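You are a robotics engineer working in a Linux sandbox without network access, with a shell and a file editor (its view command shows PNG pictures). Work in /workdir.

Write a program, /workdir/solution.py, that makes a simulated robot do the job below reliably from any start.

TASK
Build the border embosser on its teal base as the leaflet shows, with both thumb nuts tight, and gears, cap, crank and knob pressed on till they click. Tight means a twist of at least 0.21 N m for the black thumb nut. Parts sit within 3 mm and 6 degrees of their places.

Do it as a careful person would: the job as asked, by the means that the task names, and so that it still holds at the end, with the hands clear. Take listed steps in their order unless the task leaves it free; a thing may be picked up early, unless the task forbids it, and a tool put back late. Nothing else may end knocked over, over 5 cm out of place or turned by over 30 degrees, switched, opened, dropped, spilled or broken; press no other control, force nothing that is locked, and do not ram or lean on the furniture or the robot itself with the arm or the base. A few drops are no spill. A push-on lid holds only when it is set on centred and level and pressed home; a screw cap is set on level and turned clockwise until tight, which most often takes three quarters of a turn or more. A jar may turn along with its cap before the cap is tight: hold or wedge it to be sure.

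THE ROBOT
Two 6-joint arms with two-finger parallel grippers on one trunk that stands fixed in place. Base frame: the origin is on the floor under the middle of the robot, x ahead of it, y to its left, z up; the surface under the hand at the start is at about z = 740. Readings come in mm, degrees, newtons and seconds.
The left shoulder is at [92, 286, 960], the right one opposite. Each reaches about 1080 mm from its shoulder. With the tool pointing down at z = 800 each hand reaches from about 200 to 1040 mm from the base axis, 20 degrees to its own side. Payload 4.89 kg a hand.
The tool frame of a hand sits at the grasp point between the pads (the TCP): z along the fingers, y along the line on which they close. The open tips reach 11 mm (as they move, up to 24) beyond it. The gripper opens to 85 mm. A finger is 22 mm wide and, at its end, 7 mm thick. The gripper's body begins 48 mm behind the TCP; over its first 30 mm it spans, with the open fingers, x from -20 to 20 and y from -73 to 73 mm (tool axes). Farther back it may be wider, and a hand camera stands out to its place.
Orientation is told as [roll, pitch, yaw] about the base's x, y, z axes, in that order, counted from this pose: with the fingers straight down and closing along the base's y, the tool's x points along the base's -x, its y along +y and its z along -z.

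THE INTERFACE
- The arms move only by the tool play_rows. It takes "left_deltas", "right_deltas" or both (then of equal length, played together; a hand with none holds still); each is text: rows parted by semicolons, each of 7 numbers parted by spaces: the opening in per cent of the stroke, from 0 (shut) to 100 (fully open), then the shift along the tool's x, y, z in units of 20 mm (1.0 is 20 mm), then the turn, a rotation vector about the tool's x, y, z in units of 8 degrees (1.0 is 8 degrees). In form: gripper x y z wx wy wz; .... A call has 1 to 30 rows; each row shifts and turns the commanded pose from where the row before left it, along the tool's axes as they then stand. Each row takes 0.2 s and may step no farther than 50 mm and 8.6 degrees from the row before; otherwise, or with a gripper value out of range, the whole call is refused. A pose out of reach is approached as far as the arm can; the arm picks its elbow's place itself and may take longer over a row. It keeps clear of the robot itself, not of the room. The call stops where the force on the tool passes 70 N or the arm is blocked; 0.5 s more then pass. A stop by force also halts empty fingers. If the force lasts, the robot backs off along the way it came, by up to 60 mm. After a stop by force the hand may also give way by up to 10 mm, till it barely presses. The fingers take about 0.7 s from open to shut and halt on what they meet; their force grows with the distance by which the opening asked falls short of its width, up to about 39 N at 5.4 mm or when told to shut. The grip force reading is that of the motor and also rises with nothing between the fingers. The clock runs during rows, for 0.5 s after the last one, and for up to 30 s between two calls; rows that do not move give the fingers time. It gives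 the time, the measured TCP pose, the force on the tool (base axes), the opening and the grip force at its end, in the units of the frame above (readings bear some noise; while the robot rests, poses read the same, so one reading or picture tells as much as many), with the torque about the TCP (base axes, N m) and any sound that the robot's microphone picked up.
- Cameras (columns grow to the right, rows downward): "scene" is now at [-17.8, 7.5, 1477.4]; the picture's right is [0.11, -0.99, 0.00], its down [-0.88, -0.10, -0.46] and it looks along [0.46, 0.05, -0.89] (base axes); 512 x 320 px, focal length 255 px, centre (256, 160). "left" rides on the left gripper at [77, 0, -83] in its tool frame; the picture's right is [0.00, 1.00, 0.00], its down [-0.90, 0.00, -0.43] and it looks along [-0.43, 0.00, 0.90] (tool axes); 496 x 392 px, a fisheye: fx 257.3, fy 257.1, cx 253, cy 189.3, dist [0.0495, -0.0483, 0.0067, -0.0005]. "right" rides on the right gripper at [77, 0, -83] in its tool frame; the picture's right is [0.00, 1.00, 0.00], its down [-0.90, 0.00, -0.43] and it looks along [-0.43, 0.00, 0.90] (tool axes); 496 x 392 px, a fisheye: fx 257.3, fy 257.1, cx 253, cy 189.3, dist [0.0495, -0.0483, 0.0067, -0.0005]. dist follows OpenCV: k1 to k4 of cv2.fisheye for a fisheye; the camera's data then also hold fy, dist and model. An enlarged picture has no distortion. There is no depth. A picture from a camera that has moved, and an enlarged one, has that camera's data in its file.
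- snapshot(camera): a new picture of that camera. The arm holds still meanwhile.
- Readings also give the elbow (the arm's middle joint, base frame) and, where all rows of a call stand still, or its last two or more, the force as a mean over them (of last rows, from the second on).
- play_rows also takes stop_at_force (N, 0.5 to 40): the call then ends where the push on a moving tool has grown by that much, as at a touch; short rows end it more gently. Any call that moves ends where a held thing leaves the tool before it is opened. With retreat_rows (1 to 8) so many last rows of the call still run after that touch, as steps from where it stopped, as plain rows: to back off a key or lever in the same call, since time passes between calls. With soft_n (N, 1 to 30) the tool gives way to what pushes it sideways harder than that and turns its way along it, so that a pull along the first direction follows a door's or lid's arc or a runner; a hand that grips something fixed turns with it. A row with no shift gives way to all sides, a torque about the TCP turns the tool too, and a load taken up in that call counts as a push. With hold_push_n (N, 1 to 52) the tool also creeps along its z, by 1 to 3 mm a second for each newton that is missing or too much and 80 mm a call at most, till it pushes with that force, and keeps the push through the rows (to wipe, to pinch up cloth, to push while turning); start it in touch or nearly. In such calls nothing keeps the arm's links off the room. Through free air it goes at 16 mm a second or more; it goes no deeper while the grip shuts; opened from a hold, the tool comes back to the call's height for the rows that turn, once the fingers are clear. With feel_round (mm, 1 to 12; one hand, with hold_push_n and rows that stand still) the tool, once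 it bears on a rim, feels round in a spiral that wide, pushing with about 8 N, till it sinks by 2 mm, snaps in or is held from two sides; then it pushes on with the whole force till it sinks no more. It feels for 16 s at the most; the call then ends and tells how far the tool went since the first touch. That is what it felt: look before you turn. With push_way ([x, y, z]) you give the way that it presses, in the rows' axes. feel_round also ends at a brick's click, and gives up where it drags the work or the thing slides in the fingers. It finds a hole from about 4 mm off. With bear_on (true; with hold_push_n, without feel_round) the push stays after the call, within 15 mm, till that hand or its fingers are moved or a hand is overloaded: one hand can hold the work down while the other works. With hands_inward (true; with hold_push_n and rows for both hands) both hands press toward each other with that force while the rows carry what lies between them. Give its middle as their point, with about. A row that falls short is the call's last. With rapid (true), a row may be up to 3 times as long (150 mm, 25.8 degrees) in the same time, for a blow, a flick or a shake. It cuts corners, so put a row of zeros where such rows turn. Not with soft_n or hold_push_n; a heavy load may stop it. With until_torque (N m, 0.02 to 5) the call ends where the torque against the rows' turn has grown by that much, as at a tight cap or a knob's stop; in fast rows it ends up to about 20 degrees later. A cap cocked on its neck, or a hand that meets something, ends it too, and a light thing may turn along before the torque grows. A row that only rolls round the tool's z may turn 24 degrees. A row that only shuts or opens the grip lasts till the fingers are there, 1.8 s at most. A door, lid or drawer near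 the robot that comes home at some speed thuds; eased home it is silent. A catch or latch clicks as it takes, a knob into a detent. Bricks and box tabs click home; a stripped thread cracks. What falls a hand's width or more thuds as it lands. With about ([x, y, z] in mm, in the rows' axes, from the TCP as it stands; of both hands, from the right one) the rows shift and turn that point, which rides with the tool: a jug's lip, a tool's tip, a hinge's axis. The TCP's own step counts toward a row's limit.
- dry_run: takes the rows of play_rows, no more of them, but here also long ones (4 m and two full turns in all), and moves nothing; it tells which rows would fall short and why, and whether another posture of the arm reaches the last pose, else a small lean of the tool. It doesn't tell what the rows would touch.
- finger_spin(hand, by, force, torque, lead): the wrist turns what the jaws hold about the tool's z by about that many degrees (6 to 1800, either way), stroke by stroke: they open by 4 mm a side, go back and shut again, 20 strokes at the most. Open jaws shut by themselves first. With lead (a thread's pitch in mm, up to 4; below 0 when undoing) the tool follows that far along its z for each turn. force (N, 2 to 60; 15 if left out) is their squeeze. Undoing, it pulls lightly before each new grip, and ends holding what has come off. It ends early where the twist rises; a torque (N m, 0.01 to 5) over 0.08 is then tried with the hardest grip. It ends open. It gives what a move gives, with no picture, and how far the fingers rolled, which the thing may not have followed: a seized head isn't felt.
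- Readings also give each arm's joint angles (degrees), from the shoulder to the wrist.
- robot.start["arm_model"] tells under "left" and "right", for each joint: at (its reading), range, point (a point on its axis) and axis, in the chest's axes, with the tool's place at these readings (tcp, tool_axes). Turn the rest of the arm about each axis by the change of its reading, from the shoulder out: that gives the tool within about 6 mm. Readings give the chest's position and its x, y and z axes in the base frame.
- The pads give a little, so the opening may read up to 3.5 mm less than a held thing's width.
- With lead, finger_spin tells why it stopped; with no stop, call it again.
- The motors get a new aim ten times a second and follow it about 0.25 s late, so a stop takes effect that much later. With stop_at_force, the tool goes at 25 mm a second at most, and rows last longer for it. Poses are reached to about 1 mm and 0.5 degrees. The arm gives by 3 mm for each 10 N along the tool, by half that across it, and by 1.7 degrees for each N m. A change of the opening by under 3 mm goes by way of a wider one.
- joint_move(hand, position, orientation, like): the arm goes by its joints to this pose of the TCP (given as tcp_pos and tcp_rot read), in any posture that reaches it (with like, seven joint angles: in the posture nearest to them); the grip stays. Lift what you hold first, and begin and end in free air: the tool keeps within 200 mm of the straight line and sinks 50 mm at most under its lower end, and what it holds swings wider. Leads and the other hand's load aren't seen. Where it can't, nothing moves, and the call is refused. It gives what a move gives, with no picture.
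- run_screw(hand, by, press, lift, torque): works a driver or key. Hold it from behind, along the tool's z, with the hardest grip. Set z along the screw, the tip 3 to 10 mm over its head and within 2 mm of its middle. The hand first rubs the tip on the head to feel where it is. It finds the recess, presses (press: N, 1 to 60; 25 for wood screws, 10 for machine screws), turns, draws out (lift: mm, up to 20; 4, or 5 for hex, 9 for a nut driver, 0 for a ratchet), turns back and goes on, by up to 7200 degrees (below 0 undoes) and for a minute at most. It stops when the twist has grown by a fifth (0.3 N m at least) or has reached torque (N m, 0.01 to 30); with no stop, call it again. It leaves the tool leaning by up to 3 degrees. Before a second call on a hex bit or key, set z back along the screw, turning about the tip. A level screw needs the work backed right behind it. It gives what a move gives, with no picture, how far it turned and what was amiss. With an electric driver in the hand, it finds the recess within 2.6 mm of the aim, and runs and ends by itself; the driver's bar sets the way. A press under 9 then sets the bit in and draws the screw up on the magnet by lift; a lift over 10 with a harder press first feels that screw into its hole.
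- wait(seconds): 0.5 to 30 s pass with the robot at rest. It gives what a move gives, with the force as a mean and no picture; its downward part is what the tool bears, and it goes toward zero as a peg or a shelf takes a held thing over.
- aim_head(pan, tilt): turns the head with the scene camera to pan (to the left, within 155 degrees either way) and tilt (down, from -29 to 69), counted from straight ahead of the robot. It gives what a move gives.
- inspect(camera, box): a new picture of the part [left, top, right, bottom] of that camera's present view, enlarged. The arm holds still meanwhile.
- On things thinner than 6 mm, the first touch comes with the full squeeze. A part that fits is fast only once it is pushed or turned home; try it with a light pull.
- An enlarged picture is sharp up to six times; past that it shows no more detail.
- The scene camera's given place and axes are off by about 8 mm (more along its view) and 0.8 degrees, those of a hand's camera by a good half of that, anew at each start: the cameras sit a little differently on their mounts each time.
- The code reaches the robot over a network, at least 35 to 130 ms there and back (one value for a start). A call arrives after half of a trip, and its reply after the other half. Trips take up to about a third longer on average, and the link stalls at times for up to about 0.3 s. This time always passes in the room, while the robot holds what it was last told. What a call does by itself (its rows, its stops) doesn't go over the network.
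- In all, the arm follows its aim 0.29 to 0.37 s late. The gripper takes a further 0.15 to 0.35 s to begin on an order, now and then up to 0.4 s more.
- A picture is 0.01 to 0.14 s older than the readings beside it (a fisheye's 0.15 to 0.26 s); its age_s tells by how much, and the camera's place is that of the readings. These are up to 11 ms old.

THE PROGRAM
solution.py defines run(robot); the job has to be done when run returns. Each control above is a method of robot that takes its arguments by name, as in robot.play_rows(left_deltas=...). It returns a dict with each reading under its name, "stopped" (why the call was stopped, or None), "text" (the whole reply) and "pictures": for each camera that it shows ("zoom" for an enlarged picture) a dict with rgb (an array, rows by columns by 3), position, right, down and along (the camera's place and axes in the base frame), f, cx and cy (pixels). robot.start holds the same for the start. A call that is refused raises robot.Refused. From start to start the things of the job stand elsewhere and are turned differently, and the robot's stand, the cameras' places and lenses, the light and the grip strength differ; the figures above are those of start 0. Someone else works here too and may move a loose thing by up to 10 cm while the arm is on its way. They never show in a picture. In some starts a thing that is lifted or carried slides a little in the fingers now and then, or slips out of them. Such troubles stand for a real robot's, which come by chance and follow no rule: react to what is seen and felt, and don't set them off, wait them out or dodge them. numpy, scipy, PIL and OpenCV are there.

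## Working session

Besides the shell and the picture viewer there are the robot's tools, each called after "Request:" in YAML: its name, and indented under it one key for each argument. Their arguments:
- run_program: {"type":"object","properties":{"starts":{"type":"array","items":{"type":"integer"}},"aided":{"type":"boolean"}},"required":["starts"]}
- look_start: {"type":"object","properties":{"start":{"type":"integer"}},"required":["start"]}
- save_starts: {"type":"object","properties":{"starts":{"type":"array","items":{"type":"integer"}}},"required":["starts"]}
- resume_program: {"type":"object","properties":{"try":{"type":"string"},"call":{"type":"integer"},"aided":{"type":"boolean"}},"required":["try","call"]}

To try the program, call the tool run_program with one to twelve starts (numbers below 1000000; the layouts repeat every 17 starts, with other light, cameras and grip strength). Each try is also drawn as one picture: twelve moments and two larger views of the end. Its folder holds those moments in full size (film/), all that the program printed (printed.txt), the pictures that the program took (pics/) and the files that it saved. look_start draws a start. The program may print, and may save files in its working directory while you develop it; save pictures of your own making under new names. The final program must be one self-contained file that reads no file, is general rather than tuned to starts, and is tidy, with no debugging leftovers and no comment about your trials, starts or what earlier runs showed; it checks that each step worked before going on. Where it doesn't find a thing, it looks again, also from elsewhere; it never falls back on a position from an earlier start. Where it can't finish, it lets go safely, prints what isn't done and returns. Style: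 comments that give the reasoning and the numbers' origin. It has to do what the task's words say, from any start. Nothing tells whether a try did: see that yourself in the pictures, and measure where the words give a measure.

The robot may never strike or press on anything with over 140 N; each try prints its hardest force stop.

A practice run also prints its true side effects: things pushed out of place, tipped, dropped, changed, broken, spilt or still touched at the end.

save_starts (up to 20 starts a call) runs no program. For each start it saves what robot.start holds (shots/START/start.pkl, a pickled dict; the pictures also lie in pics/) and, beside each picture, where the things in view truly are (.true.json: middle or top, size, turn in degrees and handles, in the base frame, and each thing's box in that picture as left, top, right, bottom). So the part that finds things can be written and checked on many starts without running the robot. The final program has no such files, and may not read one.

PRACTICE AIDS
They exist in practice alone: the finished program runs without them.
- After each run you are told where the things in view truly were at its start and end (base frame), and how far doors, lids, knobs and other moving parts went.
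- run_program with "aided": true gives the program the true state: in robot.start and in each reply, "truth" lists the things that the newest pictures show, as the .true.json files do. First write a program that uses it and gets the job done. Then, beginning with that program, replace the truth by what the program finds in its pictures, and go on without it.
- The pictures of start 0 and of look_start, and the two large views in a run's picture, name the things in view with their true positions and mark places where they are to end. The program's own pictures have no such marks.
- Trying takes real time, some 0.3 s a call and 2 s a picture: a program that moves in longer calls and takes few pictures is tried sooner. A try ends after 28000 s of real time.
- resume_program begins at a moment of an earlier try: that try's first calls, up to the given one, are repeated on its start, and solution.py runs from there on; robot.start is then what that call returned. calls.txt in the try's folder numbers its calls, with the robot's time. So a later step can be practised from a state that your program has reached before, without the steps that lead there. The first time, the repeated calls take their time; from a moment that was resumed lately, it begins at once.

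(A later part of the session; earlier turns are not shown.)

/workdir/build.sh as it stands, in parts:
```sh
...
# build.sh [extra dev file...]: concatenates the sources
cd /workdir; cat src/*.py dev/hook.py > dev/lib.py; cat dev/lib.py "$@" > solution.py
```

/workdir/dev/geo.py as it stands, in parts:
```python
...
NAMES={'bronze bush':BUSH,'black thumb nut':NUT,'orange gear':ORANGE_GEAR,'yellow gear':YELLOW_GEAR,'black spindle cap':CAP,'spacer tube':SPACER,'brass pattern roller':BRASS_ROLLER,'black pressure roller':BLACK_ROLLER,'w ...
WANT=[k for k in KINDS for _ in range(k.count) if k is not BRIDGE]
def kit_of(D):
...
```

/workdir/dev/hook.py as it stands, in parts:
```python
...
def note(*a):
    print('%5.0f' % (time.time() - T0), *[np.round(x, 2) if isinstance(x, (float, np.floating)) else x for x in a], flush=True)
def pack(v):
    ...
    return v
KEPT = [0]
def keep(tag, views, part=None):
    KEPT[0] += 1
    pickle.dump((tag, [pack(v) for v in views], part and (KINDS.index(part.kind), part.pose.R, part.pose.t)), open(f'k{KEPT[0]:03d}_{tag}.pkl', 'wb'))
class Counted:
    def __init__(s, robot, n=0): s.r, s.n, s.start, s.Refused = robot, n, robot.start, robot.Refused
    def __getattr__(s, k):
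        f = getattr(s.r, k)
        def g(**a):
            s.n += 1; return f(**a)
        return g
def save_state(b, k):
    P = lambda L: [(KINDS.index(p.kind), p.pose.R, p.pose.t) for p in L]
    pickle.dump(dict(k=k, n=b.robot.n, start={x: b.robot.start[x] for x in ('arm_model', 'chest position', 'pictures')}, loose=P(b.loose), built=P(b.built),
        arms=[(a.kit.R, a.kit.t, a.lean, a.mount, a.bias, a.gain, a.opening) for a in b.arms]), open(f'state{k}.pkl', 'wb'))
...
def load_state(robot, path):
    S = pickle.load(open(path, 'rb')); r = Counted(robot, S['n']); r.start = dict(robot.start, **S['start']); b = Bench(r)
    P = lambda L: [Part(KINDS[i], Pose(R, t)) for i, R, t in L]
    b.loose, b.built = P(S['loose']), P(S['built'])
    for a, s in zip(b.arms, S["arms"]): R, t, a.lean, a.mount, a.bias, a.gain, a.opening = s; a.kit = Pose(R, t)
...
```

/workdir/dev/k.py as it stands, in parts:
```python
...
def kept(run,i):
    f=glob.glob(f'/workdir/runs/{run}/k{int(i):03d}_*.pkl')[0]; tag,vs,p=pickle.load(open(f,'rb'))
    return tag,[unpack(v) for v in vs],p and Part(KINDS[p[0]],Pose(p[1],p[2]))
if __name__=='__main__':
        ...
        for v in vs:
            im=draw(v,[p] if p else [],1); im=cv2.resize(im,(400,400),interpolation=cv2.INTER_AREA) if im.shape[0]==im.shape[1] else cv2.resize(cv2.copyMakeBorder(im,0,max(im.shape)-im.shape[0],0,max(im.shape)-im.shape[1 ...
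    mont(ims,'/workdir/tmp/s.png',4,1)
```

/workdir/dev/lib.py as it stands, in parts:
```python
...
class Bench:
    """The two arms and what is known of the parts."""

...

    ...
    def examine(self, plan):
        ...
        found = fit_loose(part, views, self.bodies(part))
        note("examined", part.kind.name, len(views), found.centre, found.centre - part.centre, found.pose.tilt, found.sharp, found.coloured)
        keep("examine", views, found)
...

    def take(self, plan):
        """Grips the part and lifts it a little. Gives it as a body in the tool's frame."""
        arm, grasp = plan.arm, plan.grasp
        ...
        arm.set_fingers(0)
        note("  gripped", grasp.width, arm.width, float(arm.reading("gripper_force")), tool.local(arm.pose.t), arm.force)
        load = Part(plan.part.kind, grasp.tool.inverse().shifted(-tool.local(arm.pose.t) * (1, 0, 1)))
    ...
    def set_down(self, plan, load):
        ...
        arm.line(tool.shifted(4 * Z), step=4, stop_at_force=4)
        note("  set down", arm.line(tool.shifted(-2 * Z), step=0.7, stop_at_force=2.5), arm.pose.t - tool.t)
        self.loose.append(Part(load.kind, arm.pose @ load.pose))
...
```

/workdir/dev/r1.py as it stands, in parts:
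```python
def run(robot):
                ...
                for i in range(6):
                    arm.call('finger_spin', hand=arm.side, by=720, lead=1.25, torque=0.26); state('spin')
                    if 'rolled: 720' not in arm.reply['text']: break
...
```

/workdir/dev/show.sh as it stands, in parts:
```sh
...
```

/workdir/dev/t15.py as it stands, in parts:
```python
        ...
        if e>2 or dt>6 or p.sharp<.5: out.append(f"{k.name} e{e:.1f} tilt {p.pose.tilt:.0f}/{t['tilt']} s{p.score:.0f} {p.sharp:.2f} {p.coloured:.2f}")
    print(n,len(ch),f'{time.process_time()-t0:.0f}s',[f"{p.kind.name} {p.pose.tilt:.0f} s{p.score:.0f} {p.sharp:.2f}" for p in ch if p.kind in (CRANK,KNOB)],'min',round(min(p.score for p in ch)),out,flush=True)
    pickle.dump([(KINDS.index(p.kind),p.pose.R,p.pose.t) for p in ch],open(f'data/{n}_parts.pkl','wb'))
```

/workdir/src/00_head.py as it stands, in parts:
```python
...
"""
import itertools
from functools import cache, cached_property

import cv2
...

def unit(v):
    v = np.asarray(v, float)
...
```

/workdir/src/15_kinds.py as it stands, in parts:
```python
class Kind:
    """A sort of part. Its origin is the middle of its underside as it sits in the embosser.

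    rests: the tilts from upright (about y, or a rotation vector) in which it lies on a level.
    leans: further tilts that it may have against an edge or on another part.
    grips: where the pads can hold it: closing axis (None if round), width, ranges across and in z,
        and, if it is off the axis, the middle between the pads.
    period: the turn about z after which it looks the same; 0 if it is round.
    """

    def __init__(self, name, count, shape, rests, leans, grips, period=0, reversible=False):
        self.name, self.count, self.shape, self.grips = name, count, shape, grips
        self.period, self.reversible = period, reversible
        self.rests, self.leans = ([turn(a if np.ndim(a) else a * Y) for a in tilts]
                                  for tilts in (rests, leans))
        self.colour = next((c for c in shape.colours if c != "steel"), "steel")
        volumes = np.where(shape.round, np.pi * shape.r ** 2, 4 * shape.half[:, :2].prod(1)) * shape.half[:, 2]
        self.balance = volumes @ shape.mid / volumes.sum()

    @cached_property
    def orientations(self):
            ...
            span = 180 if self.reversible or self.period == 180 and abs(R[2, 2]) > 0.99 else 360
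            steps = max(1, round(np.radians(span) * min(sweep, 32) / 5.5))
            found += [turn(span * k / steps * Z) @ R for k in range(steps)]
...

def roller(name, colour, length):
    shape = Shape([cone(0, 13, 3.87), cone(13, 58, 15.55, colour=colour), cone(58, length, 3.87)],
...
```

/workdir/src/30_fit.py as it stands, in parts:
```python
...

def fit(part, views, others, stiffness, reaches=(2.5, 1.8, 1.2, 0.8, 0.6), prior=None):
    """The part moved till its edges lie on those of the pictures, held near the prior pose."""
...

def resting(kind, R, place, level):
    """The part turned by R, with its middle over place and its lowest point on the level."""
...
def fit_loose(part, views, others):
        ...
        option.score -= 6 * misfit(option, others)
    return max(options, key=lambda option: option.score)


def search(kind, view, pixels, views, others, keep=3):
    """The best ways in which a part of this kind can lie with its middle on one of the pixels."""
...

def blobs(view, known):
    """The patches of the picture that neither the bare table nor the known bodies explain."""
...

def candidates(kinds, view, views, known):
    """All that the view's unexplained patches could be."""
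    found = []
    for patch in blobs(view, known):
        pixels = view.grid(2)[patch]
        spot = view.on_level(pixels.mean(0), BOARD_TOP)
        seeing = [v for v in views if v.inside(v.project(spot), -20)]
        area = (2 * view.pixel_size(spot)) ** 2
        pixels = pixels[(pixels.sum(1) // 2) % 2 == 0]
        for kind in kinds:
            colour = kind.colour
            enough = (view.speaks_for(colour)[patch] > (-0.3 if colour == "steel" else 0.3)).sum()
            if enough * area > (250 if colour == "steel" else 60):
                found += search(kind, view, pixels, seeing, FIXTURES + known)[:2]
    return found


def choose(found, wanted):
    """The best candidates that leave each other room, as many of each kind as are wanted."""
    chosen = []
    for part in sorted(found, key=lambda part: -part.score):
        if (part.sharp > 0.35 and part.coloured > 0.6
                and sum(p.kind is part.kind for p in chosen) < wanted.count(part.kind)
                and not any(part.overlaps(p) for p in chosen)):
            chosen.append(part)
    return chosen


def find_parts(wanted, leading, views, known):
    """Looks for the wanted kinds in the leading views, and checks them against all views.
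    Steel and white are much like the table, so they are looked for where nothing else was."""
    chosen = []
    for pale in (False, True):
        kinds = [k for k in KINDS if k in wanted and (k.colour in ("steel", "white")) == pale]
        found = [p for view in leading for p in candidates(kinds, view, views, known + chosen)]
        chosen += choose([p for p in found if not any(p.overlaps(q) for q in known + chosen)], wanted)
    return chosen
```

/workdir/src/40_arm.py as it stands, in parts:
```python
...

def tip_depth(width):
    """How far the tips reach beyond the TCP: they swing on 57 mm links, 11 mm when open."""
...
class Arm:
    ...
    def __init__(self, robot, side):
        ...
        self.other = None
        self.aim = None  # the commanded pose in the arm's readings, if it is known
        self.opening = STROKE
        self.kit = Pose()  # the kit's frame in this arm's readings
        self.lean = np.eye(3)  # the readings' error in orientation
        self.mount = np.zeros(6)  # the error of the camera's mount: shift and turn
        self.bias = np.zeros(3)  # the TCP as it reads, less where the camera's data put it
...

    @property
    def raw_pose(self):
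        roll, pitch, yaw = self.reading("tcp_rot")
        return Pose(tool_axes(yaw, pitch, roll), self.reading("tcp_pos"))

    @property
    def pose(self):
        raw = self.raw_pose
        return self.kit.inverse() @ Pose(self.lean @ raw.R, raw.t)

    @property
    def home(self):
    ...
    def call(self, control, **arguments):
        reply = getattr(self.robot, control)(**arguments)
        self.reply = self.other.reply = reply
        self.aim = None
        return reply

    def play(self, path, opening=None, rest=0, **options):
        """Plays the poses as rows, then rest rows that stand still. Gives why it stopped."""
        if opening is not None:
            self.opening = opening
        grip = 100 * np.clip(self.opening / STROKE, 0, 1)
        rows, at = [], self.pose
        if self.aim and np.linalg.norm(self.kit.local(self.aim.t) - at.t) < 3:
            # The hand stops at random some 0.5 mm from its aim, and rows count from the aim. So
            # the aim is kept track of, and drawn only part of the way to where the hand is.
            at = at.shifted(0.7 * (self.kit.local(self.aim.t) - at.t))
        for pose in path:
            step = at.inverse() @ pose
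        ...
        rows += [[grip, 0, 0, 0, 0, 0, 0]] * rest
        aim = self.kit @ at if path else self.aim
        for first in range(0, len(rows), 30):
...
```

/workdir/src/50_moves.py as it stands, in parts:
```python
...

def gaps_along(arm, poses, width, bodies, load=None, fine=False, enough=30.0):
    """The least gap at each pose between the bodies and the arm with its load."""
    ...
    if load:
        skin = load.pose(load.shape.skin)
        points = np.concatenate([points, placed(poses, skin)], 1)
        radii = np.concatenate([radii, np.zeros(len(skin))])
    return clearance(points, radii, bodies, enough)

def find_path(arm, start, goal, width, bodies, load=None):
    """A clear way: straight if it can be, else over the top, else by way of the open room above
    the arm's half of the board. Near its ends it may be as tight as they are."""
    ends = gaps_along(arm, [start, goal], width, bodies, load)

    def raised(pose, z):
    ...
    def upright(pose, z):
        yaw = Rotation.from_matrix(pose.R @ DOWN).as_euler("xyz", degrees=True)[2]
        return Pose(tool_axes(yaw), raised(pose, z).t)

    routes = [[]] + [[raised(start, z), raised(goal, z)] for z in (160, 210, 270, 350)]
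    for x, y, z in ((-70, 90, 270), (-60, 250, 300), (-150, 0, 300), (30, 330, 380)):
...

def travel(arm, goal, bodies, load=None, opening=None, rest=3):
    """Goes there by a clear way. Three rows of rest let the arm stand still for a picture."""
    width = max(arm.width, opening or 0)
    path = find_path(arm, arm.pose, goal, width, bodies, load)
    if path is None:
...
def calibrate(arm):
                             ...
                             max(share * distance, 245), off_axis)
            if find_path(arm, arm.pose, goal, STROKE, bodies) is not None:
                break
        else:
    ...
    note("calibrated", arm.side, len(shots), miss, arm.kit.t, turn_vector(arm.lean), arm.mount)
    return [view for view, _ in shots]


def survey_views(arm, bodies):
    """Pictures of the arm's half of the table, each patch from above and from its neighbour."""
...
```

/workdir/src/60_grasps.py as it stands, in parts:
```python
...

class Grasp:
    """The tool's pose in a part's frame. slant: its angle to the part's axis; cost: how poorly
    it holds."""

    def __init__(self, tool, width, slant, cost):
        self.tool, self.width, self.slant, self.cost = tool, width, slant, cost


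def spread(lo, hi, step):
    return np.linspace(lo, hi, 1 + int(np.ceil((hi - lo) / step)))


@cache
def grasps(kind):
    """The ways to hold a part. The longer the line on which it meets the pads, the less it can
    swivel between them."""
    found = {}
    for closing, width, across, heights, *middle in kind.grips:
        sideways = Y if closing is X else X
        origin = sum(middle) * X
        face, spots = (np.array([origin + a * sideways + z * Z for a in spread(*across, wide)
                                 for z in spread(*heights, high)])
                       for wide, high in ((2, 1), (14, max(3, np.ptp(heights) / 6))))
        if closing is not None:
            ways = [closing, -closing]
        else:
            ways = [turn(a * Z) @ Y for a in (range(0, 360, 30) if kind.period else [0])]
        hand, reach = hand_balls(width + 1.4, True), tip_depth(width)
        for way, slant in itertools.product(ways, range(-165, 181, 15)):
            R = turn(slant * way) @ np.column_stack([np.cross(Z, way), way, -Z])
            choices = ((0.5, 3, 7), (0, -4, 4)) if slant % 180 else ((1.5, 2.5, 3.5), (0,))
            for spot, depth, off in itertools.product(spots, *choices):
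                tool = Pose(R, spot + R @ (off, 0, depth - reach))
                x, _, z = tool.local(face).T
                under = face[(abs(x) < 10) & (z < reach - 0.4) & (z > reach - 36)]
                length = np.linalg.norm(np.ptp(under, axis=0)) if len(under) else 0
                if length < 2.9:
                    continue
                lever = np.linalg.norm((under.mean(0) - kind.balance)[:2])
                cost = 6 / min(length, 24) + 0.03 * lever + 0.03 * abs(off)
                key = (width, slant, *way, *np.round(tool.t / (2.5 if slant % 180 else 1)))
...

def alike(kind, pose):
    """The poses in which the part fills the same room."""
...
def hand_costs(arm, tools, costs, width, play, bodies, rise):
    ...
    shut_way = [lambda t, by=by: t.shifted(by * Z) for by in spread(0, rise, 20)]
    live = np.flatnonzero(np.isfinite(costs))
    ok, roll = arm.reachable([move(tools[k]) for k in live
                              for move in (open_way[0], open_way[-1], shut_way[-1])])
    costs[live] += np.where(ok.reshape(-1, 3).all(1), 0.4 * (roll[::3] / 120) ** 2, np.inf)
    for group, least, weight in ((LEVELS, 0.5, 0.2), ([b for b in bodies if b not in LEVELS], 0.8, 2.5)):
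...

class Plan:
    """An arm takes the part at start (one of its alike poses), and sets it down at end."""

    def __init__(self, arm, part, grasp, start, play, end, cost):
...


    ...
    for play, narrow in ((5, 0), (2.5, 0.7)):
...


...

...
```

View /workdir/tmp/s.png

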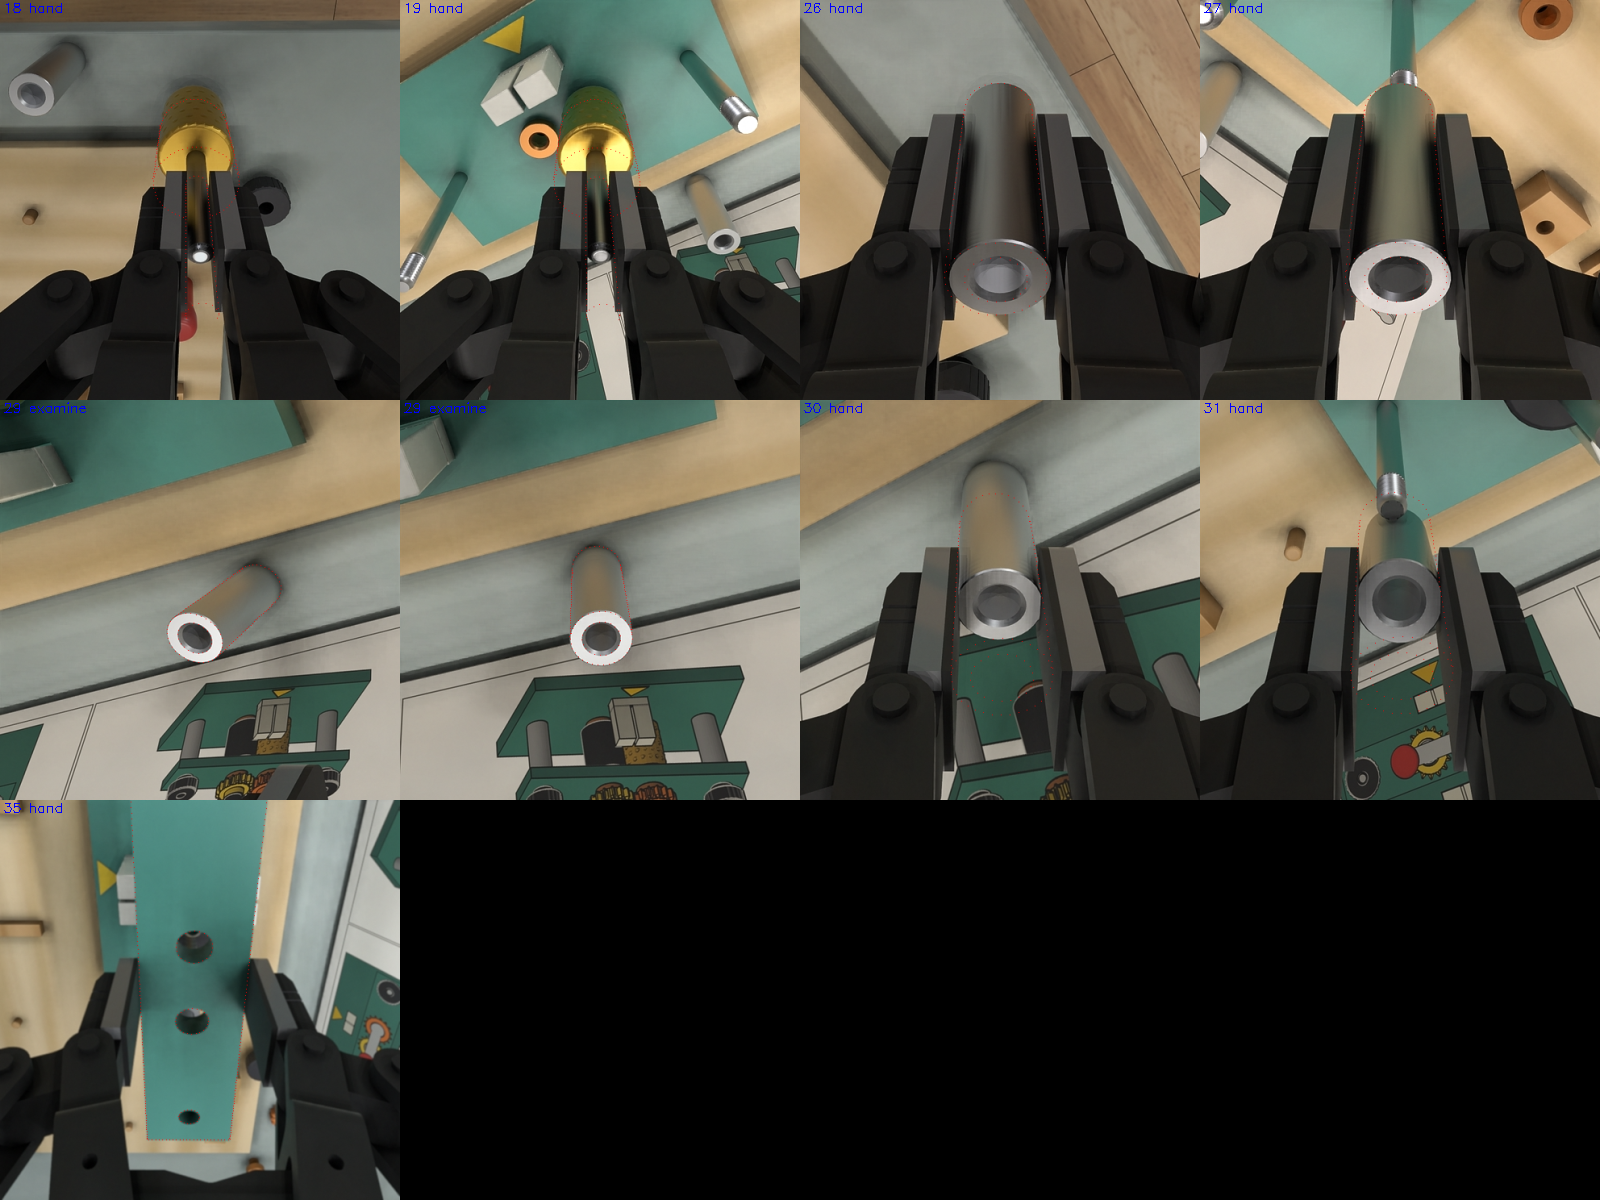

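```bash
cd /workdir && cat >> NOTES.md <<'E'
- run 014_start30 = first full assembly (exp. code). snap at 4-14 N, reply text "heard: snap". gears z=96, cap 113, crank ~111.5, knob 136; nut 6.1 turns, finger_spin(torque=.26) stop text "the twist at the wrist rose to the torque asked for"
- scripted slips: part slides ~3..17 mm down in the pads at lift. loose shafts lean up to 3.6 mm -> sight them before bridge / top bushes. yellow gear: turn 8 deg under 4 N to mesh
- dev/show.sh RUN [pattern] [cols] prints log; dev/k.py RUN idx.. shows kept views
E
python - <<'E'
def sub(path, a, b):
    s=open(path).read(); assert s.count(a)==1,(path,a,s.count(a)); open(path,'w').write(s.replace(a,b))
def cut(path, a, b, new):
    s=open(path).read(); i=s.index(a); j=s.index(b,i) if b else len(s); open(path,'w').write(s[:i]+new+s[j:])
# ---- kinds
cut('src/15_kinds.py','class Kind:','    @cached_property','''class Kind:
    """A sort of part. Its origin is the middle of its underside as it sits in the embosser.

    rests: the tilts from upright (about y, or a rotation vector) in which it lies on a level.
    leans: further tilts that it may have against an edge or on another part.
    grips: where the pads can hold it: the axis along which they close (None if it is round
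        there), its width, and two corners of the area midway between the faces that they meet.
    period: the turn about z after which it looks the same; 0 if it is round.
    """

    def __init__(self, name, shape, rests, leans, grips, period=0, reversible=False):
        self.name, self.shape, self.grips = name, shape, grips
        self.period, self.reversible = period, reversible
        self.rests, self.leans = ([turn(a if np.ndim(a) else a * Y) for a in tilts]
                                  for tilts in (rests, leans))
        self.colour = next((c for c in shape.colours if c != "steel"), "steel")
        areas = np.where(shape.round, np.pi * shape.r ** 2, 4 * shape.half[:, :2].prod(1))
        self.balance = np.average(shape.mid, 0, areas * shape.half[:, 2])

''')
sub('src/15_kinds.py','min(sweep, 32) / 5.5','min(sweep, max(32, 0.6 * sweep)) / 5.5')
cut('src/15_kinds.py','def roller(',None,'''def round_grip(width, z0, z1):
    return None, width, (0, 0, z0), (0, 0, z1)


def end_grip(length, half):
    return Z, length, (-half, -half, length / 2), (half, half, length / 2)


def roller(name, colour, length):
    shape = Shape([cone(0, 13, 3.87), cone(13, 58, 15.55, colour=colour), cone(58, length, 3.87)],
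                  [(0.7, 3.8), (13.7, 15.3), (57.6, 15.3), (58, 3.87), (length - 1.1, 3.8)], "steel")
    return Kind(name, shape, (0, 90), (78, 103),
                [round_grip(7.7, 59, length - 1), round_grip(31.1, 14, 57)])


def gear(colour):
    # The solid reaches to the teeth's tips; the rings follow their roots, the hub and the bore.
    shape = Shape([cone(1.5, 8.5, 17.6, outline=False), cone(0, 10, 14.2, outline=False),
                   cone(10, 16, 8.82)],
                  [(0, 14.2), (10, 14.2), (10, 8.9), (15.9, 8.85), (15.7, 4.2), (0, 5.3)], colour)
    return Kind(f"{colour} gear", shape, (0, 90, 147, 180), (18, 36, 60, 165),
                [round_grip(17.6, 10, 16), round_grip(34.6, 2, 8), end_grip(16, 6)])


BUSH = Kind("bush", Shape(
    [cone(0, 9, 5.85), cone(9, 15, 10.42)],
    [(0, 4.3), (0.3, 5.6), (9, 5.85), (9.3, 10.4), (15.05, 10.2), (15.05, 5.43)], "bronze"),
    (0, 63, 90, 180), (20, 42, 120, 155),
    [round_grip(20.8, 9, 15), round_grip(11.7, 1, 9), end_grip(15, 3.5)])
GUIDE = Kind("guide", Shape(
    [box(-14.87, 14.87, -5.9, 5.9, 0, 16), box(-14.87, -1.23, -5.9, 5.9, 16, 48.6),
     box(1.23, 14.87, -5.9, 5.9, 16, 48.6)], (), "white"),
    (0, 90 * X, 90, 180), (76 * X, 104 * X),
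    [(Y, 11.9, (-14, 0, 1), (14, 0, 48)), (X, 29.8, (0, -5, 1), (0, 5, 48)),
     (Z, 48.6, (-14, -5, 24.3), (14, 5, 24.3))], 180)
BRASS_ROLLER = roller("brass roller", "brass", 111)
BLACK_ROLLER = roller("black roller", "black", 102)
SPACER = Kind("spacer", Shape(
    [cone(0, 52, 8.85)], [(0, 8.72), (0, 5.41), (52, 8.72), (52, 5.41)], "steel"),
    (0, 90), (70, 110), [round_grip(17.7, 1, 51), end_grip(52, 6)], reversible=True)
BRIDGE = Kind("bridge", Shape(
    [box(-19, 19, -86, 86, 0, 10)],
    [(10, r, 0, side * y) for r, y in ((6.17, SHAFT_Y), (4.54, POST_Y)) for side in (1, -1)], "teal"),
    (0,), (), [(X, 38, (0, -14, 0.5), (0, 14, 9.5))], 180)
NUT = Kind("thumb nut", Shape(
    [cone(0, 6, 7.9), cone(6, 18.2, 14.2)],
    [(0, 7.8), (0, 5.3), (6, 7.9), (6.7, 14.1), (17.6, 14), (18.25, 4.25)], "black"),
    (0, 44, 90, 180), (20, 68, 120, 158), [round_grip(28.3, 6.5, 17.8), end_grip(18.2, 5)])
ORANGE_GEAR, YELLOW_GEAR = gear("orange"), gear("yellow")
CAP = Kind("cap", Shape(
    [cone(0, 10.8, 7.93), cone(10.8, 12, 7.9, 6.8, outline=False)],
    [(0, 7.87), (0, 4.6), (10.7, 7.95)], "black"),
    (0, 90, 180), (35, 65, 130), [round_grip(15.8, 0.5, 11), end_grip(12, 4.5)])
PIN_X = 52.0
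CRANK = Kind("crank", Shape(
    [cone(0, 25, 8.87), box(7, 58.5, -5.92, 5.92, 18.3, 25), cone(25, 41, 2.95, x=PIN_X)],
    [(0, 8.87), (0, 5.3), (25, 8.87), (25, 2.95, PIN_X, 0), (40.6, 2.7, PIN_X, 0)], "steel"),
    (20, turn_vector(turn(3 * Y) @ turn(90 * X)), turn_vector(turn(3 * Y) @ turn(-90 * X)), 162),
    (4, 33), [round_grip(17.7, 1, 24), (Y, 11.9, (12, 0, 18.5), (56, 0, 24.5)), end_grip(25, 6),
              (X, 67.4, (24.8, -5, 18.5), (24.8, 5, 24.5))], 360)
KNOB = Kind("knob", Shape(
    [cone(0, 17.3, 8.1), cone(17.3, 26.4, 8.1, 10.6), cone(26.4, 31.5, 10.6, 10.3),
     cone(31.5, 34.3, 10.3, 7.3)], [(0, 8.1), (0, 4), (33.1, 9.6)], "red"),
    (0, 85, 180), (25, 60, 110), [round_grip(21.1, 24, 32), round_grip(16.2, 1, 17)])
KINDS = [BUSH, GUIDE, BRASS_ROLLER, BLACK_ROLLER, SPACER, BRIDGE, NUT, ORANGE_GEAR, YELLOW_GEAR,
         CAP, CRANK, KNOB]


''')
# ---- fitting
cut('src/30_fit.py','def fit(part','def resting(','''def fit(part, views, others, stiffness, reaches=(2.5, 1.8, 1.2, 0.8, 0.6), prior=None, pivot=None):
    """The part moved till its edges lie on those of the pictures. The stiffness holds it near
    the prior pose; it acts on the pivot, a point of the part."""
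    part, prior = Part(part.kind, part.pose), prior or part.pose
    pivot = part.shape.centre if pivot is None else pivot
    blockers = [in_the_way(view, part, others) for view in views]
    for reach in reaches:
        sightings = []
        for view, near in zip(views, blockers):
            points, tangents = seen_edges(view, part, near)
            pixels = max(1.5, reach / view.pixel_size(part.centre))
            if len(points) >= 8:
                sightings.append((view, pixels, points, *view.find_edges(points, tangents, pixels)))
        if sightings:
            about = part.pose(pivot)
            pull = np.r_[prior(pivot) - about, turn_vector(prior.R @ part.pose.R.T)]
            part.pose = pose_step(sightings, about, stiffness, pull) @ part.pose
    return judge(part, views, others)


def best_of(parts):
    return max(parts, key=lambda part: part.score)


def share_in_sight(view, part, others):
    points, _ = seen_edges(view, part)
    return unhidden(view, points, in_the_way(view, part, others)).mean()


''')
sub('src/30_fit.py','    return max(options, key=lambda option: option.score)','    return best_of(options)')
cut('src/30_fit.py','def search(','def blobs(','''def search(kind, view, pixels, views, others):
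    """The best ways in which a part of this kind can lie with its middle on one of the pixels."""
    middle = pixels.mean(0)
    level = ground(view.on_level(middle, BOARD_TOP))
    guesses = []
    for R in kind.orientations:
        totals = agreement(view, on_sight_line(view, middle, kind, R, level), pixels - middle, 1.3)
        guesses.append((totals.max(), pixels[totals.argmax()], R))
    # The three best guesses, and the best at each tilt, as one picture tells tilts badly apart.
    guesses.sort(key=lambda guess: -guess[0])
    found, tilts = [], set()
    for k, (total, pixel, R) in enumerate(guesses):
        tilt = round(R[2, 2], 2), round(R[2, 1], 2)
        if (k < 3 or tilt not in tilts) and total > max(8, 0.6 * guesses[0][0]):
            for level in levels_near(on_sight_line(view, pixel, kind, R, level)):
                found.append(fit_loose(on_sight_line(view, pixel, kind, R, level), views, others))
        tilts.add(tilt)
    return found


''')
cut('src/30_fit.py','def candidates(',None,'''def candidates(kinds, view, views, known):
    """All that the view's unexplained patches could be."""
    found = []
    for patch in blobs(view, known):
        pixels = view.grid(2)[patch]
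        spot = view.on_level(pixels.mean(0), BOARD_TOP)
        seeing = [v for v in views if v.inside(v.project(spot), -20)]
        size = 2 * view.pixel_size(spot)
        pixels = pixels[(pixels // 2 % round(1.6 / size + 0.01) == 0).all(1)] if size < 1.2 else pixels
        for kind in kinds:
            pale = kind.colour == "steel"
            fitting = (view.speaks_for(kind.colour)[patch] > (-0.3 if pale else 0.3)).sum() * size ** 2
            # A part shows at least about a third of its area in its own colour.
            if fitting > max(250 if pale else 60, 0.25 * kind.shape.reach ** 2):
                found += search(kind, view, pixels, seeing, FIXTURES + known)
    return found


def convincing(part, sharp=0.45):
    return part.sharp > sharp and part.coloured > 0.6 and part.score > 20


def find_parts(kinds, leading, views, known, guesses=()):
    """Looks for these kinds in the leading views, and checks them against all views. The best
    candidates that leave each other room win. Steel and white are much like the table, so they
    are looked for where nothing else was; a second round finds what stood next to something."""
    chosen, found = [], list(guesses)
    for pale in (False, True) * 2:
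        sort = [kind for kind in kinds if (kind.colour in ("steel", "white")) == pale]
        found += [p for view in leading for p in candidates(sort, view, views, known + chosen)]
        for part in sorted((p for p in found if p.kind in sort), key=lambda part: -part.score):
            if (convincing(part) and not any(part.overlaps(p) for p in known + chosen)
                    and max(share_in_sight(v, part, FIXTURES[1:] + known) for v in views) > 0.6):
                part = judge(part, views, FIXTURES[1:] + known + chosen)
                chosen += [part] * bool(convincing(part))
    return chosen


def find_in_hand(view, tool, load, others):
    """The part in the hand, and whether it has slid. The pads hold it across, so it can only
    slide between them and swivel about the line on which they close."""
    part = Part(load.kind, tool @ load.pose)
    across, pads = tool.R[:, 1], tool(15 * Z)
    stayed = fit(part, [view], others, springs((0.5, 0.4, 0.3), (0.4, 0.7, 0.4), tool.R), (1.2, 0.8, 0.6))
    # A shift up or down the picture stands for a turn about the camera.
    reach = int(25 / view.pixel_size(part.centre))
    shifts = np.array([(0, k) for k in range(-reach, reach + 1, 2)])
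    guesses = []
    for swivel, farther in itertools.product(range(-90, 91, 6), range(-12, 25, 6)):
        pose = part.pose.turned(swivel * across, pads).shifted(farther * unit(part.centre - view.eye))
        totals = agreement(view, Part(load.kind, pose), shifts, 0.8, view.blockers)
        angle = -np.degrees(shifts[totals.argmax(), 1] / view.f)
        guesses.append((totals.max(), pose.turned(angle * view.pose.R[:, 0], view.eye)))
    guesses.sort(key=lambda guess: -guess[0])
    options = [stayed]
    for pose in [part.pose] + [pose for _, pose in guesses[:8]]:
        option = fit(Part(load.kind, pose), [view], others, springs((5, 0.3, 5), (0.4, 8, 0.4), tool.R))
        # Mostly a part slides straight down; a guess that needs more must fit the better.
        x, _, z = (option.centre - part.centre) @ tool.R
        swivel = angle_between(option.pose.axis, part.pose.axis)
        option.score *= 0.93 - 0.004 * min(abs(x), 10) - 0.002 * min(swivel, 20)
        if option.shape.distance(option.pose.local(pads)[None])[0] < 14:
            options.append(option)
    best = best_of(options)
    return best, best is not stayed


''')
# ---- arm
sub('src/40_arm.py','''        reply = getattr(self.robot, control)(**arguments)
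        self.reply = self.other.reply = reply
        self.aim = None
        return reply''','''        try:
            reply = getattr(self.robot, control)(**arguments)
        except self.robot.Refused as refusal:
            raise Trouble(f"{control} was refused: {refusal}") from None
        self.reply = self.other.reply = reply
        self.aim = None
        heard = [line for line in reply["text"].splitlines() if line.startswith("heard")]
        self.clicked |= any("snap" in line or "click" in line for line in heard)
        if heard: note("    ", heard)
        return reply''')
sub('src/40_arm.py','''        self.opening = STROKE
''','''        self.opening = STROKE
        self.load = None  # the part in the hand, in the tool's frame
        self.clicked = False
''')
# ---- moves
sub('src/50_moves.py','''        skin = load.pose(load.shape.skin)
        points = np.concatenate([points, placed(poses, skin)], 1)
        radii = np.concatenate([radii, np.zeros(len(skin))])''','''        # Leave room below the load, in case it slides down in the fingers.
        skin = placed(poses, load.pose(load.shape.skin))
        points = np.concatenate([points, skin, skin - 10 * Z], 1)
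        radii = np.concatenate([radii, np.zeros(2 * skin.shape[1])])''')
sub('src/50_moves.py','def gaps_along(arm, poses, width, bodies, load=None,','def gaps_along(arm, poses, width, bodies, load=None,')
sub('src/50_moves.py','def find_path(arm, start, goal, width, bodies, load=None):','def find_path(arm, goal, width, bodies):')
sub('src/50_moves.py','''    ends = gaps_along(arm, [start, goal], width, bodies, load)
''','''    start, load = arm.pose, arm.load
    ends = gaps_along(arm, [start, goal], width, bodies, load)
''')
sub('src/50_moves.py','for z in (160, 210, 270, 350)]','for z in (100, 130, 165, 210, 270, 350)]')
sub('src/50_moves.py','def travel(arm, goal, bodies, load=None, opening=None, rest=3):','def travel(arm, goal, bodies, opening=None, rest=3):')
sub('src/50_moves.py','path = find_path(arm, arm.pose, goal, width, bodies, load)','path = find_path(arm, goal, width, bodies)')
sub('src/50_moves.py','''            if find_path(arm, arm.pose, goal, STROKE, bodies) is not None:
                break''','''            if find_path(arm, goal, STROKE, bodies) is not None:
                break''')
sub('src/50_moves.py','''    return [view for view, _ in shots]
''','')
cut('src/50_moves.py','def survey_views(',None,'''def go_and_look(arm, target, size, distance, yaw, bodies, asides):
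    """A picture of the target with the hand turned to about this yaw, from one of these angles
    aside (0 is from straight above). Gives None if the arm has no such view."""
    for forward, by, farther, aside in itertools.product(
            (0, 20, -20), (0, 60, -60, 120, -120), (1, 1.3), asides):
        R = turn(forward * Y) @ tool_axes(yaw + by, 10)
        goal = arm.aimed(target, R, distance * farther, (aside, 0 if aside else -15))
        eye, top = goal(CAMERA.t), (target + 8 * Z)[None]
        if (arm.reachable([goal])[0][0] and gaps_along(arm, [goal], STROKE, bodies)[0] > 15
                and not any(b.hides(eye, top)[0] and b.shape.distance(b.pose.local(top))[0] > 10
                            for b in bodies)
                and find_path(arm, goal, STROKE, bodies) is not None):
            travel(arm, goal, bodies, opening=STROKE)
            return arm.look(target, size)
    return None


def view_pair(arm, target, size, distance, yaw, bodies):
    """Pictures from above and from aside, which together tell heights and tilts."""
    views = [go_and_look(arm, target, size, distance, yaw, bodies, asides)
             for asides in ((0,), (28 * arm.sign, -28 * arm.sign))]
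    return [view for view in views if view]


''')
# ---- grasps
cut('src/60_grasps.py','class Grasp:','def alike(','''class Grasp:
    """The tool's pose in a part's frame, and how poorly it holds there."""

    def __init__(self, tool, grip):
        self.tool, self.grip, self.width = tool, grip, grip[1]
        self.slant = round(angle_between(tool.axis, -Z))
        self.cost = 0.0

    def contact(self, face):
        """The points of the grip's face that lie under the pads (22 by 37 mm)."""
        x, _, z = self.tool.local(face).T
        z -= tip_depth(self.width)
        return face[(abs(x) < 10) & (z < -0.4) & (z > -36)]


def spread(lo, hi, step):
    return np.linspace(lo, hi, 1 + int(np.ceil((hi - lo) / step)))


def face_of(grip, steps=(2, 2, 1)):
    return np.array(list(itertools.product(*map(spread, grip[2], grip[3], steps))))


def extent(points):
    return np.linalg.norm(np.ptp(points, axis=0)) if len(points) else 0.0


@cache
def grasps(kind):
    """The ways to hold a part. The longer the line on which it meets the pads, the less it can
    swivel between them."""
    found = {}
    for grip in kind.grips:
        closing, width, lo, hi = grip
        face, spots = face_of(grip), face_of(grip, (14, 14, max(3, (hi[2] - lo[2]) / 6)))
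        if closing is not None:
            ways = [closing, -closing]
        else:
            ways = [turn(a * Z) @ Y for a in (range(0, 360, 30) if kind.period else [0])]
        hand, down = hand_balls(width + 1.4, True), -X if closing is Z else -Z
        for way, angle in itertools.product(ways, range(-165, 181, 15)):
            if closing is Z and not kind.period and angle:
                continue
            R = turn(angle * way) @ np.column_stack([np.cross(way, down), way, down])
            choices = ((0.5, 3, 7), (0, -4, 4)) if angle % 180 else ((1.5, 2.5, 3.5), (0,))
            for spot, depth, off in itertools.product(spots, *choices):
                grasp = Grasp(Pose(R, spot + R @ (off, 0, depth - tip_depth(width))), grip)
                under = grasp.contact(face)
                if extent(under) < 2.9:
                    continue
                lever = np.linalg.norm((under.mean(0) - kind.balance)[:2])
                grasp.cost = 6 / min(extent(under), 30) + 0.03 * lever + 0.03 * abs(off)
                key = (width, angle, *way, *np.round(grasp.tool.t / (2.5 if angle % 180 else 1)))
                if ((key not in found or grasp.cost < found[key].cost) and
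                        (kind.shape.distance(grasp.tool(hand[:, :3])) - hand[:, 3]).min() > 0.25):
                    found[key] = grasp
    return list(found.values())


''')
cut('src/60_grasps.py','class Plan:','def free_spots(','''class Plan:
    """An arm takes the part, in one of its alike poses, with the fingers open by play a side."""

    def __init__(self, arm, part, grasp, start, play, cost):
        self.arm, self.part, self.grasp = arm, part, grasp
        self.start, self.play, self.cost = start, play, cost
        self.direct = False


def best_end(arm, grasp, ends, bodies, rise, costs=None):
    """Of the ends, the one where a part so held is best let go, and what that costs."""
    if costs is None:
        costs = first_costs([grasp], ends, RELEASE_PLAY, bodies)[0]
    costs = hand_costs(arm, [end @ grasp.tool for end in ends], costs, grasp.width, RELEASE_PLAY,
                       bodies, rise)
    return ends[costs.argmin()], costs.min()


def plan_move(arm, part, options, ends, bodies, rise=20):
    """The cheapest plan to bring the part to one of the ends with one of the grasps, or None."""
    starts, best = alike(part.kind, part.pose), None
    giving = first_costs(options, ends, RELEASE_PLAY, bodies)
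    # The wider the fingers open round the part, the less a wrong guess of its place matters.
    for play, narrow in ((5, 0), (2.5, 0.7)):
        taking = first_costs(options, starts, play, bodies) + narrow
        least = taking.min(1) + giving.min(1) + [grasp.cost for grasp in options]
        tried, since = Counter(), 0
        for k in np.argsort(least):
            grasp, limit = options[k], best.cost if best else np.inf
            # The first costs leave out at least 0.45 for the gaps round the hand.
            if least[k] + 0.45 >= limit or since > 8:
                break
            # Grasps that differ only in depth mostly fail alike.
            family = (grasp.width, grasp.tool.R.tobytes())
            tried[family] += 1
            if tried[family] > 4:
                continue
            since += best is not None
            take = hand_costs(arm, [p @ grasp.tool for p in starts], taking[k], grasp.width, play, bodies, 20)
            if np.isfinite(take.min()):
                cost = grasp.cost + take.min() + best_end(arm, grasp, ends, bodies, rise, giving[k])[1]
                if cost < limit:
                    best = Plan(arm, part, grasp, starts[take.argmin()], play, cost)
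    return best


''')
sub('src/60_grasps.py','''    live = np.flatnonzero(np.isfinite(costs))
    ok, roll =''','''    live = np.flatnonzero(np.isfinite(costs))
    if not len(live):
        return costs
    ok, roll =''')
cut('src/60_grasps.py','def plan_set_down(',None,'''def rest_poses(kind, rest, spots):
    """The ways to lay a part on one of the spots in this rest."""
    spins = (0, 180) if kind.period != 360 and abs(rest[2, 2]) < 0.99 else (0,)
    return [resting(kind, turn(yaw * Z) @ rest @ turn(spin * Z), spot, spot[2] + 1).pose
            for spot in spots for yaw in range(0, 360, 30) for spin in spins]


''')
sub('src/60_grasps.py','def free_spots(arm, near, bodies, count=4):','def free_spots(arm, near, bodies, count=3):')
sub('src/00_head.py','import itertools\n','import itertools\nfrom collections import Counter\n')
E
cat > src/65_seats.py <<'E'
# ---------------------------------------------------------------------------------------------
# The leaflet
# ---------------------------------------------------------------------------------------------

class Seat:
    """Where a part belongs.

    gates: the heights above that place at which it has to find a hole or a rod, each with the
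        kind of part that the rod belongs to if that can stand askew.
    width: of the grip by which it is put there, if that matters.
    slant: the most that the hand may lean then.
    top: for a part that clicks: how wide the fingers are and how high above the part's underside
        they bear, if they have to press it from above.
    """

    def __init__(self, name, kind, place, gates, yaw=0, width=None, slant=0, top=None):
        self.name, self.kind, self.pose = name, kind, Pose(turn(yaw * Z), place)
        self.gates = [gate if isinstance(gate, tuple) else (gate, None) for gate in gates]
        self.entry = self.gates[0][0]
        self.width, self.slant, self.top = width, slant, top

    @property
    def ends(self):
        """A little high: a part drops the last bit by itself if the fingertips land first."""
        return [pose.shifted(1.5 * Z) for pose in alike(self.kind, self.pose) if pose.tilt < 90]

    @property
    def grasps(self):
        return [g for g in grasps(self.kind) if g.slant <= self.slant and self.width in (None, g.width)]


# The heights follow from the parts' sizes. Holes and slots in the base are 9 deep; a spacer adds
# 52, the bridge 10, a bush's flange 6, a gear 16 and the crank's hub 25.
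BRASS_TOP, BLACK_TOP = 19 + BRASS_ROLLER.shape.height, 19 + BLACK_ROLLER.shape.height
LEFT, RIGHT = SHAFT_Y, -SHAFT_Y
SEATS = [
    Seat("left bush in the base", BUSH, (0, LEFT, 18), [9]),
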